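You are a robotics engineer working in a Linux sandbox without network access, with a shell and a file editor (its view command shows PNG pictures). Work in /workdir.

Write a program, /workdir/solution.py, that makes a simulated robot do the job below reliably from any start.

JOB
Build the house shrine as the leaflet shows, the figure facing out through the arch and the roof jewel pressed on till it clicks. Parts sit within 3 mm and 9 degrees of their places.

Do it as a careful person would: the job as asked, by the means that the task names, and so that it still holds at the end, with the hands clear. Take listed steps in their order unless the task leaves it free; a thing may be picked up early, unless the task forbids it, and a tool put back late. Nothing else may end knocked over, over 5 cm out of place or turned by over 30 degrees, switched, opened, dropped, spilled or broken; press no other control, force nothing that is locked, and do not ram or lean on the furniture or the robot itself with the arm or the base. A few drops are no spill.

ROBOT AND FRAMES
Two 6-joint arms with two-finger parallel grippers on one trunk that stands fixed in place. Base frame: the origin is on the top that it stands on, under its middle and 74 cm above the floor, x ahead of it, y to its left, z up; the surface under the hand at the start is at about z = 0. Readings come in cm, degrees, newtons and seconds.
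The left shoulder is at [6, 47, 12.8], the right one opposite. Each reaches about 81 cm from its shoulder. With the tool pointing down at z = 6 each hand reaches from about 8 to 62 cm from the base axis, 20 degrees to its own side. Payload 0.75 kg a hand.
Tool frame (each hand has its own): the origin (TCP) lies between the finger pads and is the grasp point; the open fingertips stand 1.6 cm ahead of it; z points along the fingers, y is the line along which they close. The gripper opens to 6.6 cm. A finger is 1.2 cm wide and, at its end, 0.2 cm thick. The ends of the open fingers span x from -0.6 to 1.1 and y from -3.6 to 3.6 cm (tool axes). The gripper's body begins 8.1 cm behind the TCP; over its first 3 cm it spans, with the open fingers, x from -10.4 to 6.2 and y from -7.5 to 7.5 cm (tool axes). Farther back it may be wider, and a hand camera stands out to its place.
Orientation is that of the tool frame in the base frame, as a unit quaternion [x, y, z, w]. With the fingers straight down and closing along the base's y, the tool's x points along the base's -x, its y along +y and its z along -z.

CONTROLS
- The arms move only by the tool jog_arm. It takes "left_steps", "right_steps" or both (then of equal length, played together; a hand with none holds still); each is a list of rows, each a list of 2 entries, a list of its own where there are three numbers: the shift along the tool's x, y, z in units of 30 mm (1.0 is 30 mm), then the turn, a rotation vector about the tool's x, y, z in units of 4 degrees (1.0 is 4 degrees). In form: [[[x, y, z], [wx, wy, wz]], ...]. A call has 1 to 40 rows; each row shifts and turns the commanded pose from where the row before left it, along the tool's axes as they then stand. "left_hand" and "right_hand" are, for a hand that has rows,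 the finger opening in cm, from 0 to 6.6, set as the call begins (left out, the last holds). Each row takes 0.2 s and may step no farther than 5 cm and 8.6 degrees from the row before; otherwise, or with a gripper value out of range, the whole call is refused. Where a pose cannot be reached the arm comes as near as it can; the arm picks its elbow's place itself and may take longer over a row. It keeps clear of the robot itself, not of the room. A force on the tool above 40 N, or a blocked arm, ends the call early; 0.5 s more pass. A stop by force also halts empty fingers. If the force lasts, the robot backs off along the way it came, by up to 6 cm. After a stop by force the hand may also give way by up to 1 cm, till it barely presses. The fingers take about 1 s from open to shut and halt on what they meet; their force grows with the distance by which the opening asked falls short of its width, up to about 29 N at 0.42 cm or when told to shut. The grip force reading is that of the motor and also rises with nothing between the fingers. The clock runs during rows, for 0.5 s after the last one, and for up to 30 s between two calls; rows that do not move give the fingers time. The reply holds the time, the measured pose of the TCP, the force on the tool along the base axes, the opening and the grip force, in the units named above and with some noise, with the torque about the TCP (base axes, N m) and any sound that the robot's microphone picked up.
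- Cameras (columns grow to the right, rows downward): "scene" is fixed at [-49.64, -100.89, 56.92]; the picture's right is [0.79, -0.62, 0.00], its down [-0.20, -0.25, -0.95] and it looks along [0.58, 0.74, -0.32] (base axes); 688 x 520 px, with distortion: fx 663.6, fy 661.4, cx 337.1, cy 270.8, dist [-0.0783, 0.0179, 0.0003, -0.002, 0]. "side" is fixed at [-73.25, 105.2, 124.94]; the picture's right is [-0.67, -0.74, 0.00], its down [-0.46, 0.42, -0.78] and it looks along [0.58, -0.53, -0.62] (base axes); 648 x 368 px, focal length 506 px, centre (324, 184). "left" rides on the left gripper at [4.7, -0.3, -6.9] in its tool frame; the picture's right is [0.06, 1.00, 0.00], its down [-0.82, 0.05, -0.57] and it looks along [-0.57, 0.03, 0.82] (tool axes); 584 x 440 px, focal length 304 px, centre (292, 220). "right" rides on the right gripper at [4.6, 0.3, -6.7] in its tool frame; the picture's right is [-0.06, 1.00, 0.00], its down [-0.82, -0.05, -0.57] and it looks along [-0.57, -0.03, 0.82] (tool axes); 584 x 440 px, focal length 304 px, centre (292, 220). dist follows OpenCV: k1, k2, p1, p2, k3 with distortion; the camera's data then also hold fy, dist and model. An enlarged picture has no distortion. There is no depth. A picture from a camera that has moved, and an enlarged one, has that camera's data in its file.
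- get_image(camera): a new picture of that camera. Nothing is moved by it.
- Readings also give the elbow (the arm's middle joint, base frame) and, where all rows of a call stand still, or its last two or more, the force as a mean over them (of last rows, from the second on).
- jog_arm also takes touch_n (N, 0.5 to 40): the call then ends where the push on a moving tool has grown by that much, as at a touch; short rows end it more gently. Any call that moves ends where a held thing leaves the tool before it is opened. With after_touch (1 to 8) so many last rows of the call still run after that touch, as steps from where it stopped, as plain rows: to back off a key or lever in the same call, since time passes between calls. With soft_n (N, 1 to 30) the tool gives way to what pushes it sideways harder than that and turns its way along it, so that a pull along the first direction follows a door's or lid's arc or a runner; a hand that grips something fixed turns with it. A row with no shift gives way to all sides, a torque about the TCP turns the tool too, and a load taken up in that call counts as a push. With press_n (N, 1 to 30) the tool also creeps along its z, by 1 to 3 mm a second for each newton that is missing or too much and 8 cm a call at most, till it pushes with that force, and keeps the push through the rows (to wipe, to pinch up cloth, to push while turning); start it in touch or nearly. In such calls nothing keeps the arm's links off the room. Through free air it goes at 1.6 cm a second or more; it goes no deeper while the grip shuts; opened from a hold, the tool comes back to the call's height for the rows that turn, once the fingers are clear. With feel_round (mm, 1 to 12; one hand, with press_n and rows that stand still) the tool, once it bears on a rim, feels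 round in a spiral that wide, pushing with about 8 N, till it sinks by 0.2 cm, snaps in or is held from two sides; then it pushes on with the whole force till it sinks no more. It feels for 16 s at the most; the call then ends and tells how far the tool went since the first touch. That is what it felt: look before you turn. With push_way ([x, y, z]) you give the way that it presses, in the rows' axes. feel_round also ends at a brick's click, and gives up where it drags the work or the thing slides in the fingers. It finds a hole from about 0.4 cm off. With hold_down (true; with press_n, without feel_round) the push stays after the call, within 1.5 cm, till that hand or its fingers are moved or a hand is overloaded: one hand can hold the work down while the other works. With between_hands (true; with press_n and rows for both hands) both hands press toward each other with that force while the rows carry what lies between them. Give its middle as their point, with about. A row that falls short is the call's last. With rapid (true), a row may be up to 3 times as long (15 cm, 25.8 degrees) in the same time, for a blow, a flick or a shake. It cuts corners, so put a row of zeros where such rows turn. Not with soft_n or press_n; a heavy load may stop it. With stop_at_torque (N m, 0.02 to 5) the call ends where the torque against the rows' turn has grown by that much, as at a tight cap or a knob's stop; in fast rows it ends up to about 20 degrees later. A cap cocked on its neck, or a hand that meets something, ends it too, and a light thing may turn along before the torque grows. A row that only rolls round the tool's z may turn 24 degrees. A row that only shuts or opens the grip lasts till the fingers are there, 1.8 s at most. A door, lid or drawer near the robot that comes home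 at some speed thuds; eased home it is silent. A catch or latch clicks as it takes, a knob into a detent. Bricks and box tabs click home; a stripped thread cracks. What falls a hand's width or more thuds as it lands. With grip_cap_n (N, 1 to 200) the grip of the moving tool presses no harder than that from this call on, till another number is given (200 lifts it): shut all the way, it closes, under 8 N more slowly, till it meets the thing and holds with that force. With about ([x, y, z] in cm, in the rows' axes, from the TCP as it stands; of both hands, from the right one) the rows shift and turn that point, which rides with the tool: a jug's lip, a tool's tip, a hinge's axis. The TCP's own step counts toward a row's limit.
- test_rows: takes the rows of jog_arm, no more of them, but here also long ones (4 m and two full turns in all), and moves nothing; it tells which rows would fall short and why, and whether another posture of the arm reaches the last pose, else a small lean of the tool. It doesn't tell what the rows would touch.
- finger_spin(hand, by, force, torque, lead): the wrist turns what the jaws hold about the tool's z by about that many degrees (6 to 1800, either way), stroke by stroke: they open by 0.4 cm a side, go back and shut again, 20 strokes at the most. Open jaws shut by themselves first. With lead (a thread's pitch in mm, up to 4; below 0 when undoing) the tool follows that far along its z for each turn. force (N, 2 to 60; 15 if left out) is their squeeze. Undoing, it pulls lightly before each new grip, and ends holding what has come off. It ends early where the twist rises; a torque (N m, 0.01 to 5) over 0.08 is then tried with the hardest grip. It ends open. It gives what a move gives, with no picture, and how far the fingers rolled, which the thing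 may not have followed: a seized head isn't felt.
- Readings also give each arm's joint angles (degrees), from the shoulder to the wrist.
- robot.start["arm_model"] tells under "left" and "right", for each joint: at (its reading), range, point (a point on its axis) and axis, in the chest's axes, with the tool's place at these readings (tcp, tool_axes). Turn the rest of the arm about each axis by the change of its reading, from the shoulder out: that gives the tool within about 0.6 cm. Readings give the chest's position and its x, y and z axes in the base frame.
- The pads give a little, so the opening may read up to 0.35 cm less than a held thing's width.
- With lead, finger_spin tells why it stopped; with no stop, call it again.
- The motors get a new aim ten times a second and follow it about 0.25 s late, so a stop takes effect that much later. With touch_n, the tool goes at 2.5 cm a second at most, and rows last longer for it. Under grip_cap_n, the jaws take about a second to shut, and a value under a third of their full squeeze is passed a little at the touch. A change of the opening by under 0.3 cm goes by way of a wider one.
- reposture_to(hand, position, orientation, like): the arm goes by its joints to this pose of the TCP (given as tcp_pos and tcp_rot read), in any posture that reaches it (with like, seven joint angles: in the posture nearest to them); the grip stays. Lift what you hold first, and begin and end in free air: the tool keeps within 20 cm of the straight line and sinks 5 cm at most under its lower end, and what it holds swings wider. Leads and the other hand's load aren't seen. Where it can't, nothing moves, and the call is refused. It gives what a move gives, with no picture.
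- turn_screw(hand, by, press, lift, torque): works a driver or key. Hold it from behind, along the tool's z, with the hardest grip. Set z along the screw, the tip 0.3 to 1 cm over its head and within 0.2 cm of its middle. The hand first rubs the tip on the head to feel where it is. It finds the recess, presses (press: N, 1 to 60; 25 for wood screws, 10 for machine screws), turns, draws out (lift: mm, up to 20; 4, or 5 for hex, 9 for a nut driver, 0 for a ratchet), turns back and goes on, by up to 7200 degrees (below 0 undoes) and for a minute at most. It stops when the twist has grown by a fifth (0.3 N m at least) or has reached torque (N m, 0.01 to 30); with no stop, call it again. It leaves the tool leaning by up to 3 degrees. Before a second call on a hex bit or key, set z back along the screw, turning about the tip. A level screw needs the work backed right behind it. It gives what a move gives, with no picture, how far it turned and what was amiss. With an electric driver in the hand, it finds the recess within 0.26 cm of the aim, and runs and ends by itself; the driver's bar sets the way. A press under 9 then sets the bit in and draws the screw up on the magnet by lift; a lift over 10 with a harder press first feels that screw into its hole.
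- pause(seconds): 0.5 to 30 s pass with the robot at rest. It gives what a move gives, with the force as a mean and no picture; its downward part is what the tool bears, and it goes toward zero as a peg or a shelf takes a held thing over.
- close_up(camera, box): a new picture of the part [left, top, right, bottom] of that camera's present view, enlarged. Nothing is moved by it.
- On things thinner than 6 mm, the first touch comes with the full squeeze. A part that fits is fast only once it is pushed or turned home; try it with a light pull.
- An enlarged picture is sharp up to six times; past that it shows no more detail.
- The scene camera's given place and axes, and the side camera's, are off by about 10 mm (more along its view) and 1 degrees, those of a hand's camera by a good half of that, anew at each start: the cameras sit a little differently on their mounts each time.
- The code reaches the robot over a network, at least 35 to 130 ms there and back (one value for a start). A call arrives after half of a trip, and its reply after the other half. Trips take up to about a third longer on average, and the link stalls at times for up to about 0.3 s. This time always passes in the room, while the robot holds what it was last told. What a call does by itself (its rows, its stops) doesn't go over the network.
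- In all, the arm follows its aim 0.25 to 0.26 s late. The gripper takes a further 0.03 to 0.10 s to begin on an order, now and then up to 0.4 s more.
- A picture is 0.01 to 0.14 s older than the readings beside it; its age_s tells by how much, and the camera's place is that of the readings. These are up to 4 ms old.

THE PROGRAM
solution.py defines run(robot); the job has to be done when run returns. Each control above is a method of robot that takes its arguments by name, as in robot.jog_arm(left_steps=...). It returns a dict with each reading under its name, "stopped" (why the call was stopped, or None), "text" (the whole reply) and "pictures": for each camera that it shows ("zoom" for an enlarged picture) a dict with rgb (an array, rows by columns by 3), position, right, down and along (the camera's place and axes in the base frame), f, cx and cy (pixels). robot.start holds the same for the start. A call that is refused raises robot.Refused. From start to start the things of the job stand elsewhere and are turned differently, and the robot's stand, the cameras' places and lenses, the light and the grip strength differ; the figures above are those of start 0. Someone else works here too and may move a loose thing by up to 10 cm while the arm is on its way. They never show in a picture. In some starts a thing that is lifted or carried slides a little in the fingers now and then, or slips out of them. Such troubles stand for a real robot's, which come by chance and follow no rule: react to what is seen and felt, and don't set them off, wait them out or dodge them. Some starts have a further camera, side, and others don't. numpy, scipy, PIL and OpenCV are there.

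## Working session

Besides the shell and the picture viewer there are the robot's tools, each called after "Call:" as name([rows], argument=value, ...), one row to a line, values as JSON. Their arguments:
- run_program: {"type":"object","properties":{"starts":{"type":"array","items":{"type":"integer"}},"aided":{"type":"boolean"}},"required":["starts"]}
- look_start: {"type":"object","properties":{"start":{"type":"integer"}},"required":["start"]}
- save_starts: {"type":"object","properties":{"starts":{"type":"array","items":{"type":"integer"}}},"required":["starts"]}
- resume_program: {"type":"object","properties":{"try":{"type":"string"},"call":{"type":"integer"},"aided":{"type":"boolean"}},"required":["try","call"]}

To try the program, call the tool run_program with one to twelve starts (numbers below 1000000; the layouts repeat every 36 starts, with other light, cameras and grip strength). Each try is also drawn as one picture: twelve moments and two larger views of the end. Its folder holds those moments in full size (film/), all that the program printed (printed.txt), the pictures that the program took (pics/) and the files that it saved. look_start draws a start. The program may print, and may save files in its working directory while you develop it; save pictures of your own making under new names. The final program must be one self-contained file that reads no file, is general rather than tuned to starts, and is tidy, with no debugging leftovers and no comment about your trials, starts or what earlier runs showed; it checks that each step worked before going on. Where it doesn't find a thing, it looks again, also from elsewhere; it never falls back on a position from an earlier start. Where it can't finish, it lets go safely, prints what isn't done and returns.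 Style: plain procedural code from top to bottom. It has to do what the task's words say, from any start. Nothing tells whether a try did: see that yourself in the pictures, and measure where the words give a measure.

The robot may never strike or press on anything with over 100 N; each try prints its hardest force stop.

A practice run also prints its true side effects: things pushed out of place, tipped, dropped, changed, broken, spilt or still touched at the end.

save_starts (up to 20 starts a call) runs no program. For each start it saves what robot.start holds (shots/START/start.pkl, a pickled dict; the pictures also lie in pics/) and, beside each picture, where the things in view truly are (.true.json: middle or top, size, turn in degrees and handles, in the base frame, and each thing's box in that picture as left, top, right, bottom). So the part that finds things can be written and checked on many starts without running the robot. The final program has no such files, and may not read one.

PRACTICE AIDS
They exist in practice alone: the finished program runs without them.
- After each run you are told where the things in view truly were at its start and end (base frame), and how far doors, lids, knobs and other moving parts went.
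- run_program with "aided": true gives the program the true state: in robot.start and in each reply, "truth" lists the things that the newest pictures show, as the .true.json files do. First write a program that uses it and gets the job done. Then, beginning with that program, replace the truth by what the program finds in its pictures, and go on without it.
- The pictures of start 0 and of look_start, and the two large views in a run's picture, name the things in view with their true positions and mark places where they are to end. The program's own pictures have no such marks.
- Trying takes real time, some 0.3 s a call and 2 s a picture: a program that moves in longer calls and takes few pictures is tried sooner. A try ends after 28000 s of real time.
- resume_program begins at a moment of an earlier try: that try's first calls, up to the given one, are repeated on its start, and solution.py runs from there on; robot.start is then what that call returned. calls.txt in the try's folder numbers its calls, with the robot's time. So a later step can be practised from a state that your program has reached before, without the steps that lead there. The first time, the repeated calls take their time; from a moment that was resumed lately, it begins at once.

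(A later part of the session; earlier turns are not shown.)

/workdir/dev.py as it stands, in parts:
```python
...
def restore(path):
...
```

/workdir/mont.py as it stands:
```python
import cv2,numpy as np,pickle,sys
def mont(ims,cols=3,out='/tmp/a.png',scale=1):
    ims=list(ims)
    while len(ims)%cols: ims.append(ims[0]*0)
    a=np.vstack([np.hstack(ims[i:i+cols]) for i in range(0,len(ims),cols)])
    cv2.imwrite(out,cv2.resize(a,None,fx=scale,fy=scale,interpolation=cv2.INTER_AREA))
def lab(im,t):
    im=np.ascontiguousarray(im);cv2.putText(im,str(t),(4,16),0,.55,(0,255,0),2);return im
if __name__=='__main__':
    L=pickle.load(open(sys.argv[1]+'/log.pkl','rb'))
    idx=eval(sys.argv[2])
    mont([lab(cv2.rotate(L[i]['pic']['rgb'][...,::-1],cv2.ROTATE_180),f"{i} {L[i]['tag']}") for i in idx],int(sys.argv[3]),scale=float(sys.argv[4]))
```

Call:
run_program(starts=[3,13,15,35])

```text
start 3: the program ran to its end; ended at 643 s after 283 calls; force stops 0; side effects: none; picture: runs/015_start3/film.png
truly, at the start (base frame, cm): shrine base middle [35.2, 2.1, 1.7], turned -90.0 degrees; lotus seat middle [9.2, -10.7, 1.3], turned -147.0 degrees; robed figure middle [49.5, -26.9, 3.7], turned 51.0 degrees; leaf halo middle [41.2, -31.4, 6.6], turned 2.0 degrees; lattice panel middle [40.7, -13.7, 6.5], turned 2.0 degrees; arch panel middle [40.8, -18.1, 6.5], turned 2.0 degrees; lattice panel middle [41.0, -22.5, 6.5], turned 2.0 degrees; plain panel middle [41.1, -26.9, 6.5], turned 2.0 degrees; grooved post middle [17.0, 30.4, 8.0], turned -71.0 degrees; grooved post middle [18.6, 25.7, 8.0], turned -71.0 degrees; grooved post middle [20.2, 20.9, 8.0], turned -71.0 degrees; grooved post middle [21.8, 16.2, 8.0], turned -71.0 degrees; ceiling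 board middle [41.9, 20.4, 1.2], turned -94.0 degrees; shrine roof middle [52.8, 40.2, 3.0], turned -174.0 degrees; candlestick middle [33.6, -45.4, 3.2], turned -80.0 degrees; candlestick middle [48.3, -2.8, 3.2], turned 137.0 degrees
truly, at the end (base frame, cm): shrine base middle [35.2, 2.1, 1.7], turned -90.0 degrees; lotus seat middle [9.2, -10.7, 1.3], turned -147.0 degrees; robed figure middle [49.5, -26.9, 3.7], turned 51.0 degrees; leaf halo middle [32.5, -33.5, 1.7], turned 134.0 degrees; lattice panel middle [40.6, -13.9, 6.5], turned 2.0 degrees; arch panel middle [40.1, -17.9, 7.1], turned 3.0 degrees; lattice panel middle [40.9, -22.6, 6.5], turned 2.0 degrees; plain panel middle [41.1, -27.0, 6.5], turned 2.0 degrees; grooved post middle [17.0, 30.4, 8.0], turned -71.0 degrees; grooved post middle [18.6, 25.7, 8.0], turned -71.0 degrees; grooved post middle [20.2, 20.9, 8.0], turned -71.0 degrees; grooved post middle [21.8, 16.2, 8.0], turned -71.0 degrees; ceiling board middle [41.9, 20.4, 1.2], turned -94.0 degrees; shrine roof middle [52.8, 40.2, 3.0], turned -174.0 degrees; candlestick middle [33.6, -45.4, 3.2], turned -80.0 degrees; candlestick middle [48.3, -2.8, 3.2], turned 137.0 degrees
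  0.1  -0.8   0.34 -0.  ] [ 0.18 -0.66 -0.38 -0.16 -0.01  0.17]
   settle 5 [ 0.01 -0.03 -0.14 -0.8   0.12 -0.  ] [ 0.14 -0.72 -0.66  0.06  0.38  0.02]
  put back [ 0.01  0.02 -0.02 -0.8   0.11 -0.01] [0.0, 0.7, 9.5]
halo right 0.31 0 427.3
   settle 0 [-0.17 -0.05 -0.4  -0.21  0.54 -0.31] [ 0.13 -0.3  -0.74  0.12  0.36 -0.45]
   settle 1 [ 0.09  0.07  0.08 -0.32  0.2   0.14] [-0.02 -0.37 -0.47  0.32  0.28 -0.51]
   settle 2 [-0.09 -0.08 -0.17  0.03  0.44  0.15] [ 0.2  -0.18 -1.08  0.    0.82 -0.04]
   settle 3 [-0.01  0.1   0.03  0.03  0.2  -0.2 ] [ 0.02 -0.19 -0.86  0.05  0.73 -0.51]
   settle 4 [-0.03  0.02 -0.   -0.09  0.2   0.03] [ 0.01 -0.15 -0.94  0.1   0.75 -0.42]
  at grip [-0.1   0.03 -0.13 -0.09  0.43  0.02]
  gap 0.38 22.4 moved [-0.12  0.07 -0.02 -0.1   0.55  0.36]
  lifted gap 0.38 
   settle 0 [-0.1   0.01 -0.39 -0.35  0.57 -0.09] [ 0.   -0.68 -0.23  0.25  0.15 -0.39]
   settle 1 [ 0.05  0.09  0.04 -0.12  0.46 -0.1 ] [ 0.02 -0.57 -0.28  0.09  0.32 -0.41]
   settle 2 [ 0.02 -0.17  0.14 -0.58  0.56  0.01] [ 0.02 -0.56 -0.01  0.42 -0.13 -0.5 ]
   settle 3 [ 0.01  0.02  0.05 -0.23  0.57  0.13] [ 0.06 -0.61  0.03  0.2  -0.11 -0.27]
  put back [-0.25 -0.04 -0.86 -0.6   1.59  0.12] [0.6, 1.0, 18.3]
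arch right 0.25 0 531.3
   settle 0 [ 0.15 -0.07 -0.15 -0.25 -0.14 -0.26] [ 0.22 -0.23 -0.29  0.43  0.37 -0.13]
   settle 1 [-0.15  0.08  0.   -0.37  0.43  0.08] [ 0.06 -0.3  -0.17  0.33  0.06 -0.17]
   settle 2 [ 0.13 -0.07  0.09 -0.25 -0.02  0.2 ] [ 0.16 -0.2  -0.17  0.51  0.2   0.09]
   settle 3 [ 0.06  0.14  0.04 -0.13 -0.14  0.2 ] [-0.03 -0.26 -0.06  0.59  0.38 -0.  ]
   settle 4 [ 0.04 -0.11  0.01 -0.14  0.44 -0.49] [ 0.28 -0.25 -0.08  0.29  0.15 -0.2 ]
   settle 5 [ 0.07 -0.03  0.03 -0.25  0.09  0.08] [ 0.2  -0.25 -0.04  0.53  0.23 -0.05]
  at grip [ 0.11  0.01 -0.13 -0.37  0.2   0.07]
  gap 0.38 22.3 moved [ 0.09  0.07 -0.08 -0.14  0.32 -0.04]
  lifted gap 0.38 
   settle 0 [-0.1  -0.04 -0.22 -0.23  0.23 -0.09] [ 0.08 -0.22 -0.44  0.18  0.24 -0.28]
   settle 1 [-0.05  0.07 -0.03 -0.11  0.12  0.26] [-0.01 -0.21 -0.51  0.16  0.32 -0.11]
   settle 2 [ 0.02 -0.08  0.03 -0.11  0.12 -0.2 ] [ 0.08 -0.11 -0.6   0.18  0.33 -0.22]
   settle 3 [-0.02 -0.06 -0.05 -0.11  0.12 -0.09] [ 0.09 -0.1  -0.74  0.18  0.41 -0.22]
   settle 4 [-0.11 -0.14 -0.04 -0.23  0.11  0.03] [ 0.05  0.06 -1.01  0.28  0.4  -0.21]
   settle 5 [-0.08  0.16  0.19  0.12 -0.23  0.14] [-0.18  0.23 -0.88  0.26  0.41 -0.31]
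  put back [ 0.13 -0.21 -1.   -0.69  0.33  0.  ] [-2.6, 1.4, 17.2]

start 13: the program ran to its end; ended at 647 s after 286 calls; force stops 0; side effects: none; picture: runs/015_start13/film.png
truly, at the start (base frame, cm): shrine base middle [39.7, -1.1, 1.7], turned -98.0 degrees; lotus seat middle [15.1, -5.0, 1.3], turned -154.0 degrees; robed figure middle [58.6, -21.3, 3.7], turned -144.0 degrees; leaf halo middle [34.6, -41.9, 6.6], turned 4.0 degrees; lattice panel middle [33.4, -24.2, 6.5], turned 4.0 degrees; arch panel middle [33.7, -28.5, 6.5], turned 4.0 degrees; lattice panel middle [34.0, -32.9, 6.5], turned 4.0 degrees; plain panel middle [34.3, -37.3, 6.5], turned 4.0 degrees; grooved post middle [22.1, 32.7, 8.0], turned -115.0 degrees; grooved post middle [20.0, 28.2, 8.0], turned -115.0 degrees; grooved post middle [17.9, 23.7, 8.0], turned -115.0 degrees; grooved post middle [15.7, 19.2, 8.0], turned -115.0 degrees; ceiling board middle [37.0, 21.7, 1.2], turned -109.0 degrees; shrine roof middle [44.3, 42.1, 3.0], turned 22.0 degrees; candlestick middle [50.3, -15.6, 3.2], turned 150.0 degrees; candlestick middle [31.3, -13.3, 3.2], turned 36.0 degrees
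truly, at the end (base frame, cm): shrine base middle [39.7, -1.1, 1.7], turned -98.0 degrees; lotus seat middle [15.2, -5.3, 1.3], turned -150.0 degrees; robed figure middle [58.6, -21.3, 3.7], turned -144.0 degrees; leaf halo middle [34.6, -41.9, 6.6], turned 4.0 degrees; lattice panel middle [33.4, -24.6, 6.5], turned 4.0 degrees; arch panel middle [33.6, -28.5, 6.5], turned 4.0 degrees; lattice panel middle [34.0, -33.1, 6.5], turned 4.0 degrees; plain panel middle [34.3, -37.5, 6.5], turned 4.0 degrees; grooved post middle [22.1, 32.8, 8.0], turned -115.0 degrees; grooved post middle [19.9, 28.3, 8.0], turned -115.0 degrees; grooved post middle [17.8, 23.7, 8.0], turned -115.0 degrees; grooved post middle [15.7, 19.2, 8.0], turned -115.0 degrees; ceiling board middle [37.0, 21.7, 1.2], turned -109.0 degrees; shrine roof middle [44.1, 42.1, 3.0], turned 22.0 degrees; candlestick middle [50.3, -15.6, 3.2], turned 150.0 degrees; candlestick middle [31.3, -13.3, 3.2], turned 37.0 degrees
 32.5 moved [ 0.09  0.01 -0.15 -0.64  0.51  0.14]
  lifted gap 0.85 
   settle 0 [-0.31  0.19 -0.67 -0.43  0.58  0.29] [-0.21 -1.01 -0.2  -0.07  0.41 -0.11]
   settle 1 [ 0.01 -0.3   0.01 -0.88  0.79  0.  ] [ 0.07 -0.57 -0.84 -0.13  0.62  0.2 ]
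   settle 2 [ 0.06 -0.05  0.07 -0.5   0.07 -0.1 ] [-0.04 -0.34 -1.04  0.25  0.79 -0.18]
   settle 3 [ 0.04  0.29  0.37 -0.14  0.07  0.15] [-0.19 -0.33 -0.34  0.1   0.32 -0.08]
   settle 4 [ 0.03  0.07  0.19 -0.46 -0.04  0.01] [-0.31 -0.3  -0.29  0.41  0.16 -0.38]
   settle 5 [ 0.04  0.11  0.2  -0.11  0.33  0.01] [-0.09 -0.32  0.   -0.06 -0.07  0.04]
  put back [ 0.02  0.05 -0.34 -0.44  0.57  0.14] [-0.3, 0.4, 0.6]
post left 0.25 0 444.4
   settle 0 [-0.03  0.07 -0.34  0.47  0.2   0.03] [ 0.03 -0.4  -0.73  0.08  0.57 -0.09]
   settle 1 [-0.04  0.02  0.24  0.54  0.51  0.17] [ 0.06 -0.36 -0.28  0.03 -0.16 -0.21]
   settle 2 [ 0.03 -0.   -0.13  0.28  0.07 -0.13] [ 0.   -0.32 -0.58  0.13  0.3  -0.16]
  at grip [ 0.05 -0.03 -0.16  0.27  0.08 -0.15]
  gap 1.75 33.1 moved [ 0.11  0.02 -0.13  0.54 -0.15  0.  ]
  lifted gap 1.75 
   settle 0 [ 0.01  0.04 -0.22  0.34  0.33  0.21] [ 0.2  -0.61 -0.32 -0.12  0.36 -0.05]
   settle 1 [-0.03  0.19  0.    0.59  0.35 -0.21] [ 0.25 -0.48 -0.4   0.07  0.16  0.17]
   settle 2 [-0.02 -0.04  0.01  0.18  0.36 -0.11] [ 0.33 -0.5  -0.36 -0.07  0.14  0.39]
  put back [ 0.03 -0.08 -0.    0.17  0.37 -0.16] [0.5, -0.8, 9.4]
lattice right 0.25 0 542.8
   settle 0 [-0.08  0.14 -0.4  -0.55  0.51  0.26] [-0.16 -0.76 -0.2   0.27  0.13  0.03]
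   settle 1 [ 0.05 -0.12  0.02 -0.68  0.73 -0.11] [ 0.03 -0.62 -0.32  0.28  0.19  0.12]
   settle 2 [-0.07  0.15 -0.01 -0.56  0.62 -0.22] [-0.24 -0.68 -0.26  0.32  0.21 -0.38]
   settle 3 [-0.02 -0.04  0.1  -0.68  0.62  0.24] [-0.15 -0.55 -0.22  0.39  0.01  0.01]
  at grip [-0.02 -0.04 -0.14 -0.68  0.61  0.21]
  gap 0.36 32.9 moved [-0.03 -0.   -0.04 -0.56  0.5   0.1 ]
  lifted gap 0.36 
   settle 0 [-0.32 -0.06 -0.48 -0.56  0.44  0.11] [-0.24 -0.41 -0.78  0.03  0.39 -0.2 ]
   settle 1 [ 0.09 -0.02  0.13 -0.11  0.36 -0.14] [ 0.11 -0.41 -0.52 -0.24  0.17  0.08]
   settle 2 [-0.01 -0.08  0.02 -0.24  0.47  0.2 ] [ 0.23 -0.42 -0.47 -0.28 -0.    0.4 ]
   settle 3 [-0.1  -0.07 -0.14 -0.22  0.24  0.21] [ 0.07 -0.18 -1.05 -0.15  0.46  0.34]
   settle 4 [ 0.04  0.02  0.19 -0.1   0.13  0.09] [ 0.09 -0.18 -0.57 -0.15  0.04  0.36]
   settle 5 [0.1  0.15 0.1  0.13 0.02 0.09] [ 0.1  -0.22 -0.46 -0.27  0.2   0.45]
  put back [ 0.06  0.08 -0.01 -0.13  0.22 -0.  ] [1.1, 0.3, 7.9]

start 15: the program ran to its end; ended at 606 s after 269 calls; force stops 0; side effects: none; picture: runs/015_start15/film.png
truly, at the start (base frame, cm): shrine base middle [22.4, 5.5, 1.7], turned 103.0 degrees; lotus seat middle [46.8, -24.1, 1.3], turned -42.0 degrees; robed figure middle [57.3, -25.8, 3.7], turned 88.0 degrees; leaf halo middle [31.0, -28.8, 6.6], turned -15.0 degrees; lattice panel middle [35.5, -11.6, 6.5], turned -15.0 degrees; arch panel middle [34.4, -15.9, 6.5], turned -15.0 degrees; lattice panel middle [33.3, -20.1, 6.5], turned -15.0 degrees; plain panel middle [32.2, -24.4, 6.5], turned -15.0 degrees; grooved post middle [20.6, 35.7, 8.0], turned -116.0 degrees; grooved post middle [18.4, 31.2, 8.0], turned -116.0 degrees; grooved post middle [16.2, 26.7, 8.0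], turned -116.0 degrees; grooved post middle [13.9, 22.3, 8.0], turned -116.0 degrees; ceiling board middle [37.3, 24.9, 1.2], turned -75.0 degrees; shrine roof middle [41.9, 46.5, 3.0], turned -21.0 degrees; candlestick middle [20.4, -9.9, 3.2], turned -178.0 degrees; candlestick middle [9.2, -32.3, 3.2], turned 51.0 degrees
truly, at the end (base frame, cm): shrine base middle [22.4, 5.5, 1.7], turned 103.0 degrees; lotus seat middle [46.8, -24.1, 1.3], turned -42.0 degrees; robed figure middle [57.3, -25.8, 3.7], turned 88.0 degrees; leaf halo middle [31.0, -28.8, 6.6], turned -15.0 degrees; lattice panel middle [35.5, -11.7, 6.5], turned -15.0 degrees; arch panel middle [34.4, -15.9, 6.5], turned -15.0 degrees; lattice panel middle [33.2, -20.2, 6.5], turned -15.0 degrees; plain panel middle [32.1, -24.3, 6.5], turned -15.0 degrees; grooved post middle [20.6, 35.7, 8.0], turned -116.0 degrees; grooved post middle [18.4, 31.2, 8.0], turned -116.0 degrees; grooved post middle [16.2, 26.7, 8.0], turned -116.0 degrees; grooved post middle [13.9, 22.3, 8.0], turned -116.0 degrees; ceiling board middle [37.5, 25.0, 1.2], turned -75.0 degrees; shrine roof middle [41.9, 46.5, 3.0], turned -21.0 degrees; candlestick middle [20.4, -9.9, 3.2], turned -178.0 degrees; candlestick middle [9.2, -32.3, 3.2], turned 51.0 degrees
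]
  lifted gap 0.85 
   settle 0 [-0.07 -0.14 -0.45 -0.35  0.41 -0.21] [ 0.29 -0.48 -0.59 -0.44  0.5   0.18]
   settle 1 [ 0.05 -0.02 -0.03 -0.59  0.1  -0.15] [ 0.23 -0.5  -0.62 -0.19  0.54 -0.15]
   settle 2 [-0.    0.03 -0.01 -0.45  0.33  0.08] [ 0.35 -0.51 -0.62 -0.43  0.62  0.17]
  put back [ 0.02  0.05 -0.01 -0.56  0.24  0.03] [-0.7, 0.4, 7.6]
ceiling left 0.25 0 306.3
   settle 0 [ 0.09 -0.05 -0.22  0.06  0.19  0.33] [ 0.2  -0.5  -0.08 -0.22  0.29 -0.37]
   settle 1 [-0.03  0.   -0.09  0.18  0.79 -0.42] [ 0.34 -0.51 -0.25 -0.62  0.51  0.42]
  at grip [-0.01 -0.03  0.02  0.15  0.81 -0.55]
  gap 2.9 32.8 moved [-0.03 -0.04  0.14  0.38  0.93 -0.47]
  lifted gap 2.9 
   settle 0 [-0.29  0.12 -0.57  0.5   0.64 -0.04] [ 0.03 -0.63 -0.7   0.19  0.42 -0.22]
   settle 1 [ 0.02 -0.07  0.05  0.5   0.9   0.  ] [ 0.05 -0.7  -0.44 -0.01  0.13 -0.08]
   settle 2 [-0.02  0.   -0.02  0.47  0.65 -0.08] [ 0.   -0.55 -0.72  0.07  0.48 -0.09]
  put back [-0.03 -0.01 -0.11  0.49  0.91  0.05] [1.9, -1.2, 4.2]
halo right 0.3 0 405.7
   settle 0 [ 0.04 -0.04 -0.13 -0.26  0.18 -0.2 ] [ 0.19 -0.3  -0.28  0.26  0.19 -0.08]
  at grip [ 0.05  0.01 -0.01 -0.21  0.21 -0.19]
  gap 0.36 32.9 moved [ 0.06  0.05  0.1  -0.11  0.08 -0.18]
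  lifted gap 0.36 
   settle 0 [-0.44 -0.27 -0.4  -0.52  0.8   0.67] [ 0.12 -0.24 -0.89 -0.22  0.08  0.78]
   settle 1 [ 0.09  0.02  0.03 -0.18  0.07  0.  ] [ 0.01 -0.3  -0.75 -0.01  0.07  0.58]
   settle 2 [-0.04 -0.05 -0.03 -0.23  0.42  0.01] [ 0.14 -0.38 -0.73 -0.12 -0.05  0.76]
   settle 3 [ 0.09 -0.01 -0.02 -0.16  0.18 -0.  ] [ 0.17 -0.36 -0.75 -0.04  0.14  0.76]
   settle 4 [-0.11  0.02  0.01 -0.24  0.44 -0.1 ] [ 0.04 -0.34 -0.75 -0.11 -0.07  0.55]
   settle 5 [ 0.04  0.01 -0.06 -0.16  0.18 -0.12] [ 0.1  -0.37 -0.84 -0.06  0.19  0.51]
  put back [ 0.    0.02  0.   -0.42  0.31 -0.1 ] [-1.0, 1.0, 9.2]
plain right 0.25 0 512.2
   settle 0 [-0.13 -0.   -0.39 -0.57  0.47  0.1 ] [-0.07 -0.53 -0.48  0.29  0.19 -0.04]
   settle 1 [-0.01  0.07  0.02 -0.4   0.69 -0.18] [-0.03 -0.61 -0.34  0.06  0.09 -0.11]
   settle 2 [ 0.02  0.02  0.01 -0.52  0.58  0.27] [-0.06 -0.61 -0.32  0.11  0.14  0.12]
  at grip [ 0.04  0.04 -0.24 -0.79  0.99 -0.09]
  gap 0.39 33.4 moved [ 0.04  0.07 -0.22 -0.81  0.89 -0.09]
  lifted gap 0.36 
   settle 0 [-0.33 -0.26 -0.44 -0.51  0.79  0.49] [ 0.25 -0.39 -0.74 -0.31  0.09  0.76]
   settle 1 [-0.01  0.03 -0.01 -0.14  0.3  -0.28] [ 0.16 -0.35 -0.8  -0.26  0.17  0.36]
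  put back [-0.17 -0.23 -1.18 -1.61  1.73 -0.28] [-0.5, -0.3, 27.1]

start 35: the program ran to its end; ended at 597 s after 270 calls; force stops 0; side effects: none; picture: runs/015_start35/film.png
truly, at the start (base frame, cm): shrine base middle [39.6, 0.2, 1.7], turned -78.0 degrees; lotus seat middle [17.0, 10.5, 1.3], turned -122.0 degrees; robed figure middle [36.5, -16.1, 3.7], turned -127.0 degrees; leaf halo middle [38.2, -39.6, 6.6], turned 4.0 degrees; lattice panel middle [37.0, -21.9, 6.5], turned 4.0 degrees; arch panel middle [37.3, -26.3, 6.5], turned 4.0 degrees; lattice panel middle [37.6, -30.7, 6.5], turned 4.0 degrees; plain panel middle [37.9, -35.1, 6.5], turned 4.0 degrees; grooved post middle [26.7, 36.3, 8.0], turned -90.0 degrees; grooved post middle [26.7, 31.3, 8.0], turned -90.0 degrees; grooved post middle [26.7, 26.3, 8.0], turned -90.0 degrees; grooved post middle [26.7, 21.3, 8.0], turned -90.0 degrees; ceiling board middle [39.0, 18.0, 1.2], turned 180.0 degrees; shrine roof middle [44.7, 38.9, 3.0], turned 33.0 degrees; candlestick middle [24.5, -8.2, 3.2], turned 38.0 degrees; candlestick middle [22.6, -44.7, 3.2], turned -27.0 degrees
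truly, at the end (base frame, cm): shrine base middle [39.6, 0.2, 1.7], turned -78.0 degrees; lotus seat middle [17.0, 10.6, 1.3], turned -122.0 degrees; robed figure middle [36.5, -16.2, 3.7], turned -127.0 degrees; leaf halo middle [38.2, -39.6, 6.6], turned 4.0 degrees; lattice panel middle [37.0, -21.9, 6.5], turned 4.0 degrees; arch panel middle [37.3, -26.3, 6.5], turned 4.0 degrees; lattice panel middle [37.6, -30.7, 6.5], turned 4.0 degrees; plain panel middle [37.9, -35.1, 6.5], turned 4.0 degrees; grooved post middle [26.6, 36.4, 8.0], turned -90.0 degrees; grooved post middle [26.6, 31.4, 8.0], turned -90.0 degrees; grooved post middle [26.7, 26.3, 8.0], turned -90.0 degrees; grooved post middle [26.6, 21.4, 8.0], turned -90.0 degrees; ceiling board middle [39.0, 18.0, 1.2], turned 180.0 degrees; shrine roof middle [44.7, 38.9, 3.0], turned 33.0 degrees; candlestick middle [24.5, -8.2, 3.2], turned 38.0 degrees; candlestick middle [22.6, -44.7, 3.2], turned -27.0 degrees
04 -0.08  0.09  0.62 -0.05  0.02]
  lifted gap 4.28 
   settle 0 [-0.09  0.27 -0.37  0.55  0.46 -0.39] [ 0.3  -0.35 -0.65 -0.51  0.24  0.87]
   settle 1 [ 0.14 -0.03 -0.11  0.45  0.4   0.39] [ 0.52 -0.57 -0.55 -0.56  0.35  0.71]
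   settle 2 [-0.12 -0.13  0.06  0.54  0.44 -0.01] [ 0.36 -0.51 -0.48 -0.72  0.42  0.66]
   settle 3 [-0.02 -0.02 -0.02  0.86  0.1  -0.11] [ 0.21 -0.62 -0.41 -0.3   0.31  0.37]
  put back [-0.03 -0.01  0.01  0.87  0.07 -0.24] [-0.3, -0.5, 9.0]
lid right 0.25 0 313.7
  refit [0.26 0.08 0.04] 0.29
   settle 0 [-0.05 -0.02 -0.07 -0.35  0.34 -0.24] [ 0.12 -0.32 -0.15 -0.16 -0.12 -0.15]
  at grip [-0.08  0.03  0.01 -0.17  0.32 -0.15]
  gap 1.13 23.0 moved [-0.08 -0.01  0.01 -0.66  0.05 -0.3 ]
  lifted gap 1.13 
   settle 0 [-0.22 -0.17 -0.46 -0.63  0.55  0.28] [ 0.04 -0.76 -0.62 -0.1   0.45  0.26]
   settle 1 [ 0.03 -0.01 -0.06 -0.75  1.    0.15] [ 0.29 -1.01 -0.46 -0.39  0.31  0.84]
  put back [ 0.08  0.05 -0.04 -0.89  1.06  0.18] [-2.0, -1.2, 10.6]
jewel right 0.25 0 409.1
  refit [ 0.27 -0.48 -0.01] 0.27
   settle 0 [ 0.1  -0.23 -0.55 -0.78  0.59  0.02] [ 0.66 -0.86 -0.46 -0.39  0.33  0.98]
   settle 1 [-0.04  0.    0.07 -1.01  0.51 -0.18] [ 0.6  -0.6  -0.62 -0.38  0.48  0.71]
  at grip [-0.02  0.05  0.   -1.    0.53 -0.16]
  gap 2.15 23.2 moved [-0.05  0.09  0.1  -0.78  0.42 -0.15]
  lifted gap 2.15 
   settle 0 [-0.03 -0.09 -0.39 -0.46  0.2   0.08] [ 0.2  -0.63 -0.41  0.02  0.45  0.09]
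   settle 1 [-0.06  0.04  0.03 -0.81  0.11 -0.13] [-0.   -0.53 -0.46  0.21  0.54 -0.36]
   settle 2 [-0.   -0.18  0.07 -0.8   0.1  -0.01] [ 0.06 -0.18 -0.78  0.21  0.48 -0.3 ]
   settle 3 [-0.1   0.01 -0.06 -0.58  0.21 -0.02] [-0.04 -0.48 -0.56  0.03  0.4  -0.3 ]
   settle 4 [ 0.01 -0.06  0.01 -0.69  0.32 -0.01] [ 0.15 -0.41 -0.58 -0.13  0.25 -0.01]
   settle 5 [ 0.05 -0.03 -0.04 -0.46  0.1  -0.02] [ 0.14 -0.39 -0.71  0.05  0.51 -0.16]
  put back [-0.    0.01 -0.   -0.46  0.    0.12] [-0.5, -1.1, 12.3]
post 3 left 0.25 0 514.1
   settle 0 [ 0.1   0.03 -0.25  0.22  0.06  0.2 ] [ 0.26 -0.37 -0.47 -0.03  0.54 -0.  ]
   settle 1 [ 0.05 -0.01  0.11  0.46  0.3   0.31] [ 0.26 -0.41 -0.2   0.05  0.28 -0.33]
  at grip [ 0.02  0.02 -0.02  0.39  0.21  0.03]
  gap 1.71 22.9 moved [0.01 0.01 0.05 0.47 0.29 0.03]
  lifted gap 1.71 
   settle 0 [-0.05  0.19 -0.26  0.54  0.27 -0.12] [ 0.13 -0.42 -0.44  0.05  0.19  0.17]
   settle 1 [0.01 0.03 0.05 0.38 0.26 0.06] [ 0.15 -0.45 -0.31  0.09  0.02  0.12]
  put back [ 0.02 -0.06 -0.09  0.63  0.15  0.17] [-1.2, -1.0, 1.6]
```

```bash
cd /workdir; cat > show.py <<'EOF'
import sys
from dev import *
def upright(v,im=None):
    im=v['img'][...,::-1] if im is None else im
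    return cv2.resize(cv2.rotate(im,cv2.ROTATE_180),(584,440),interpolation=cv2.INTER_AREA)
if __name__=='__main__':
    ims=[]
    for spec in sys.argv[3:]:
        s,name,tags=spec.split(':')
        L=restore(f'runs/015_start{s}')
        ims+=[lab(upright(v),f"{s}/{i} {v['tag']}") for i,v in enumerate(L['close']) if v['name'].startswith(name) and (not tags or v['tag'] in tags.split(','))]
    mont(ims,int(sys.argv[1]),scale=float(sys.argv[2]))
EOF
python3 show.py 5 .62 3:jewel: 3:lid:; python3 - <<'EOF'
from dev import *
L=restore('runs/015_start3');print([v['img'].shape for v in L['close'][:5]],[v['f'] for v in L['close'][:10]])
EOF
```

```text
[(440, 584, 3), (440, 584, 3), (440, 584, 3), (440, 584, 3), (440, 584, 3)] [1516.9, 1516.9, 1365.2, 1516.9, 1102.4, 1020.0, 711.3, 678.8, 649.1, 1516.9]
```

View /tmp/a.png

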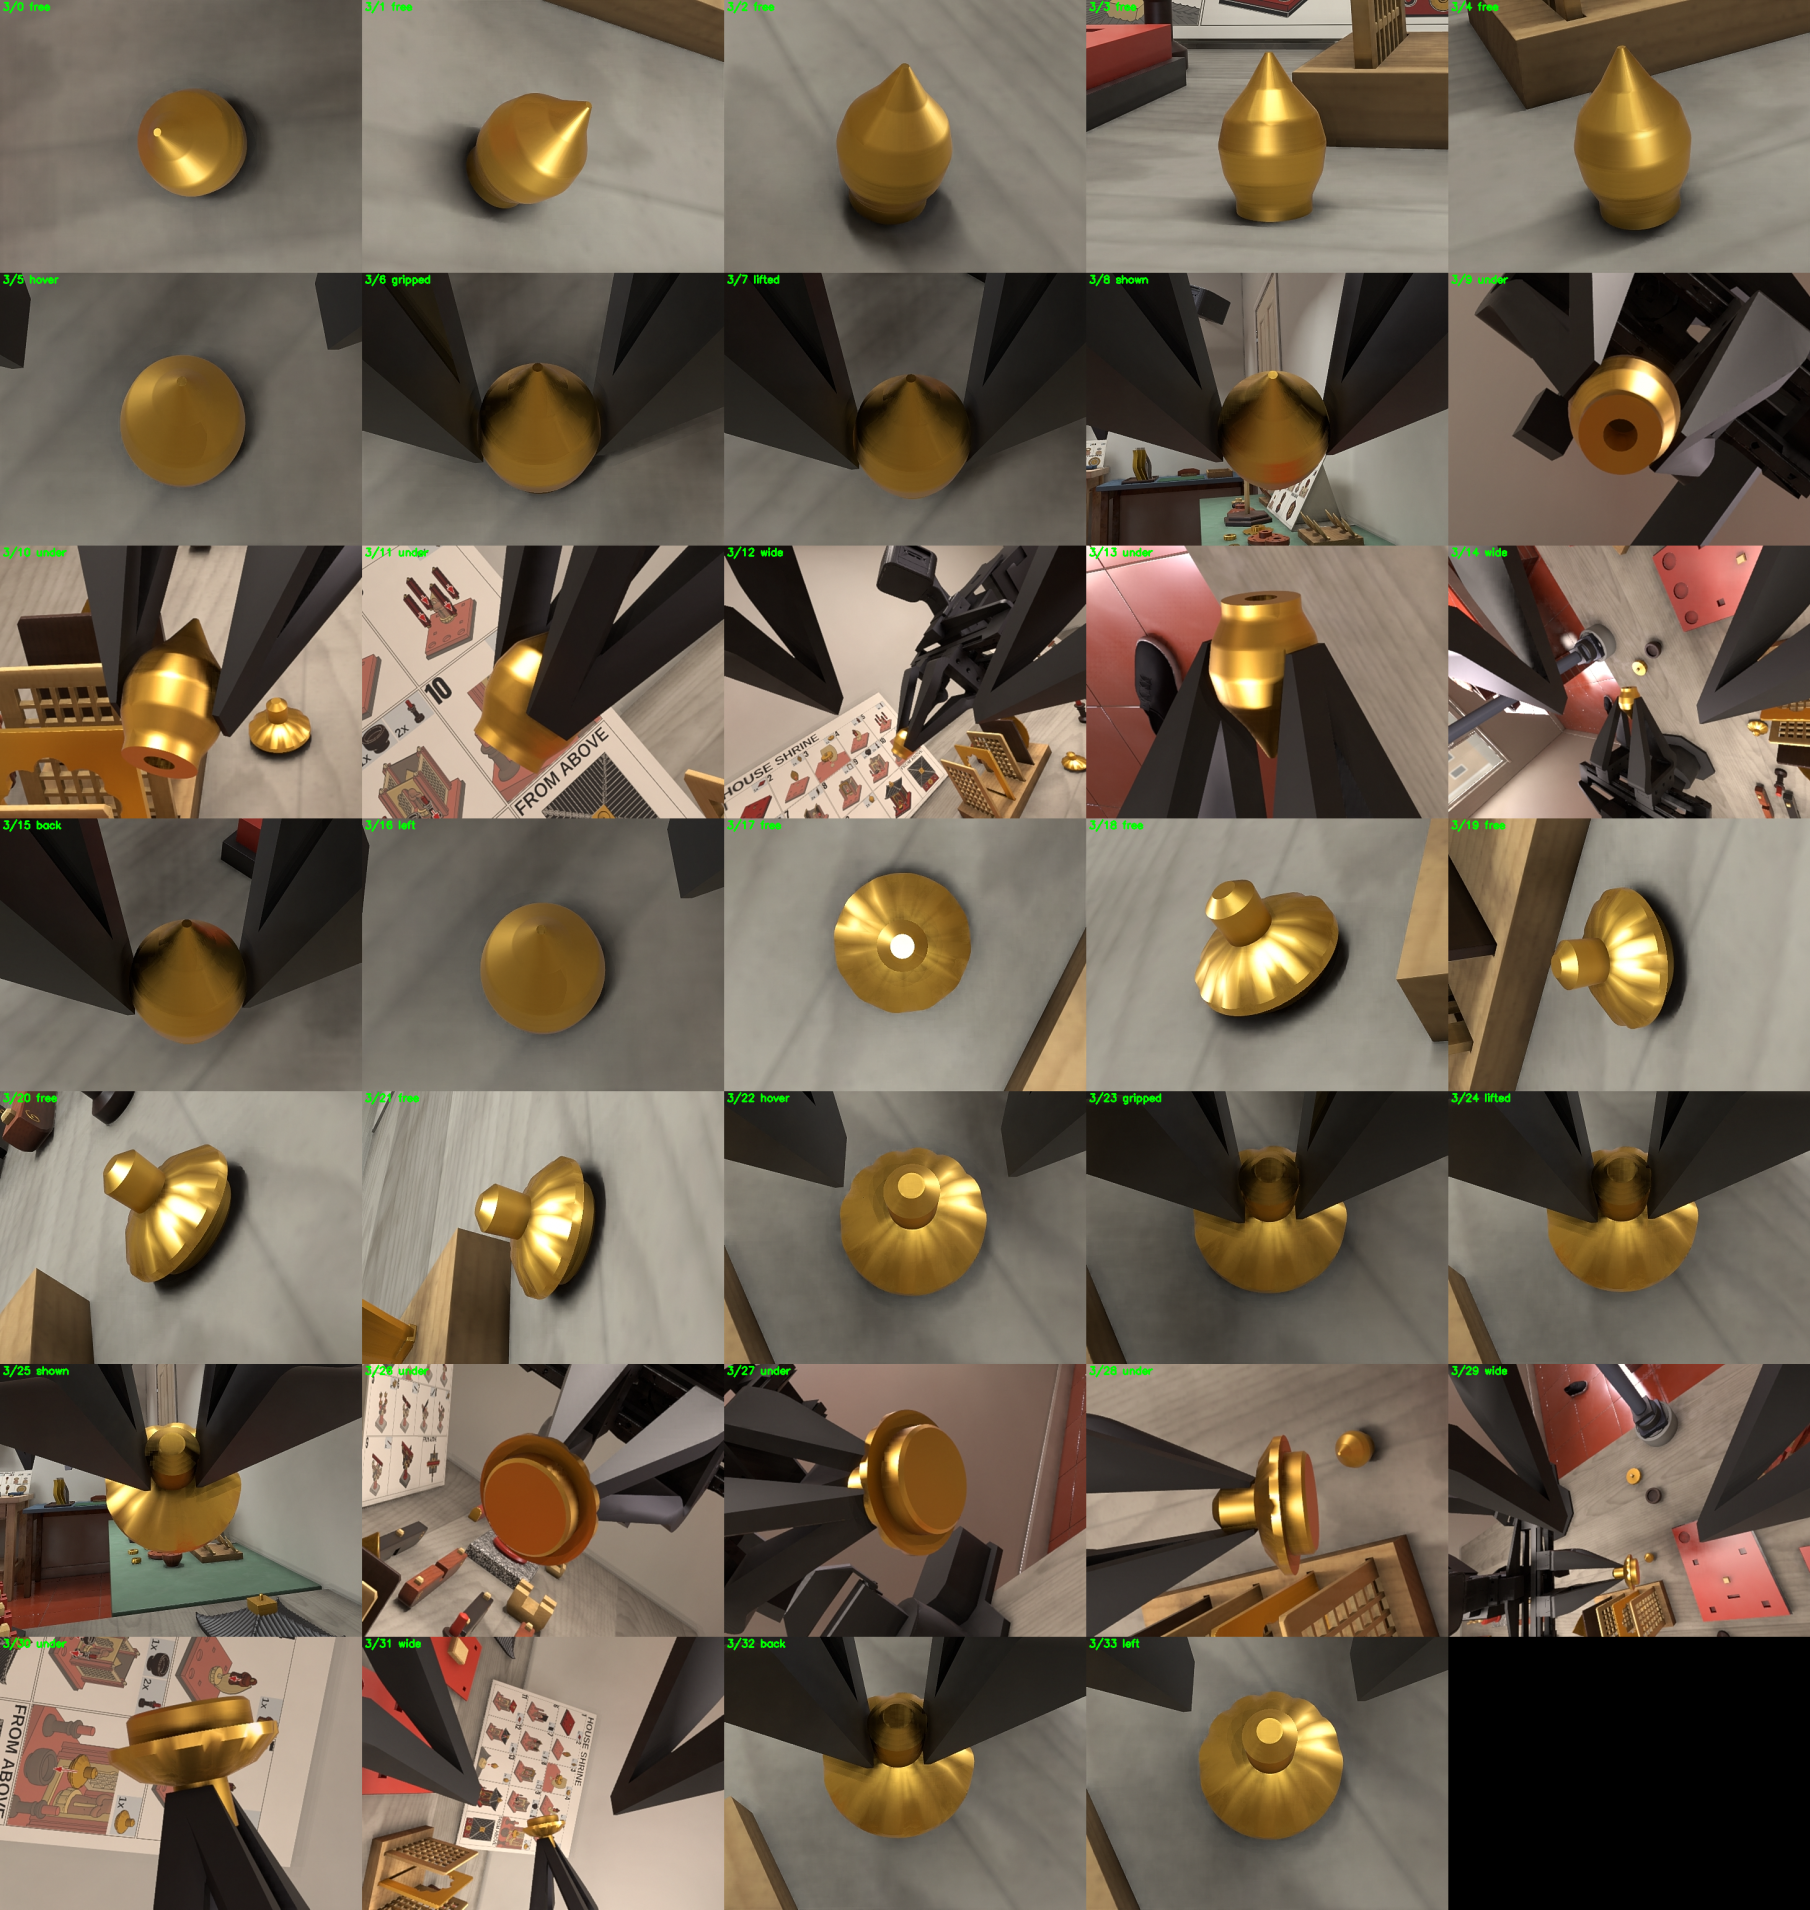

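```bash
cd /workdir; python3 show.py 8 .4 3:bowl:free,under,lifted 13:lotus:free,under,lifted 15:candle:free,under,lifted 35:figure:free,under,lifted; cp /tmp/a.png /tmp/b.png;  python3 show.py 8 .4 15:halo:free,under,lifted,hover 15:plain:under,lifted,hover 13:lattice:under 3:arch:free,under 13:post:free,under,lifted,hover
```

```text
(no output)
```

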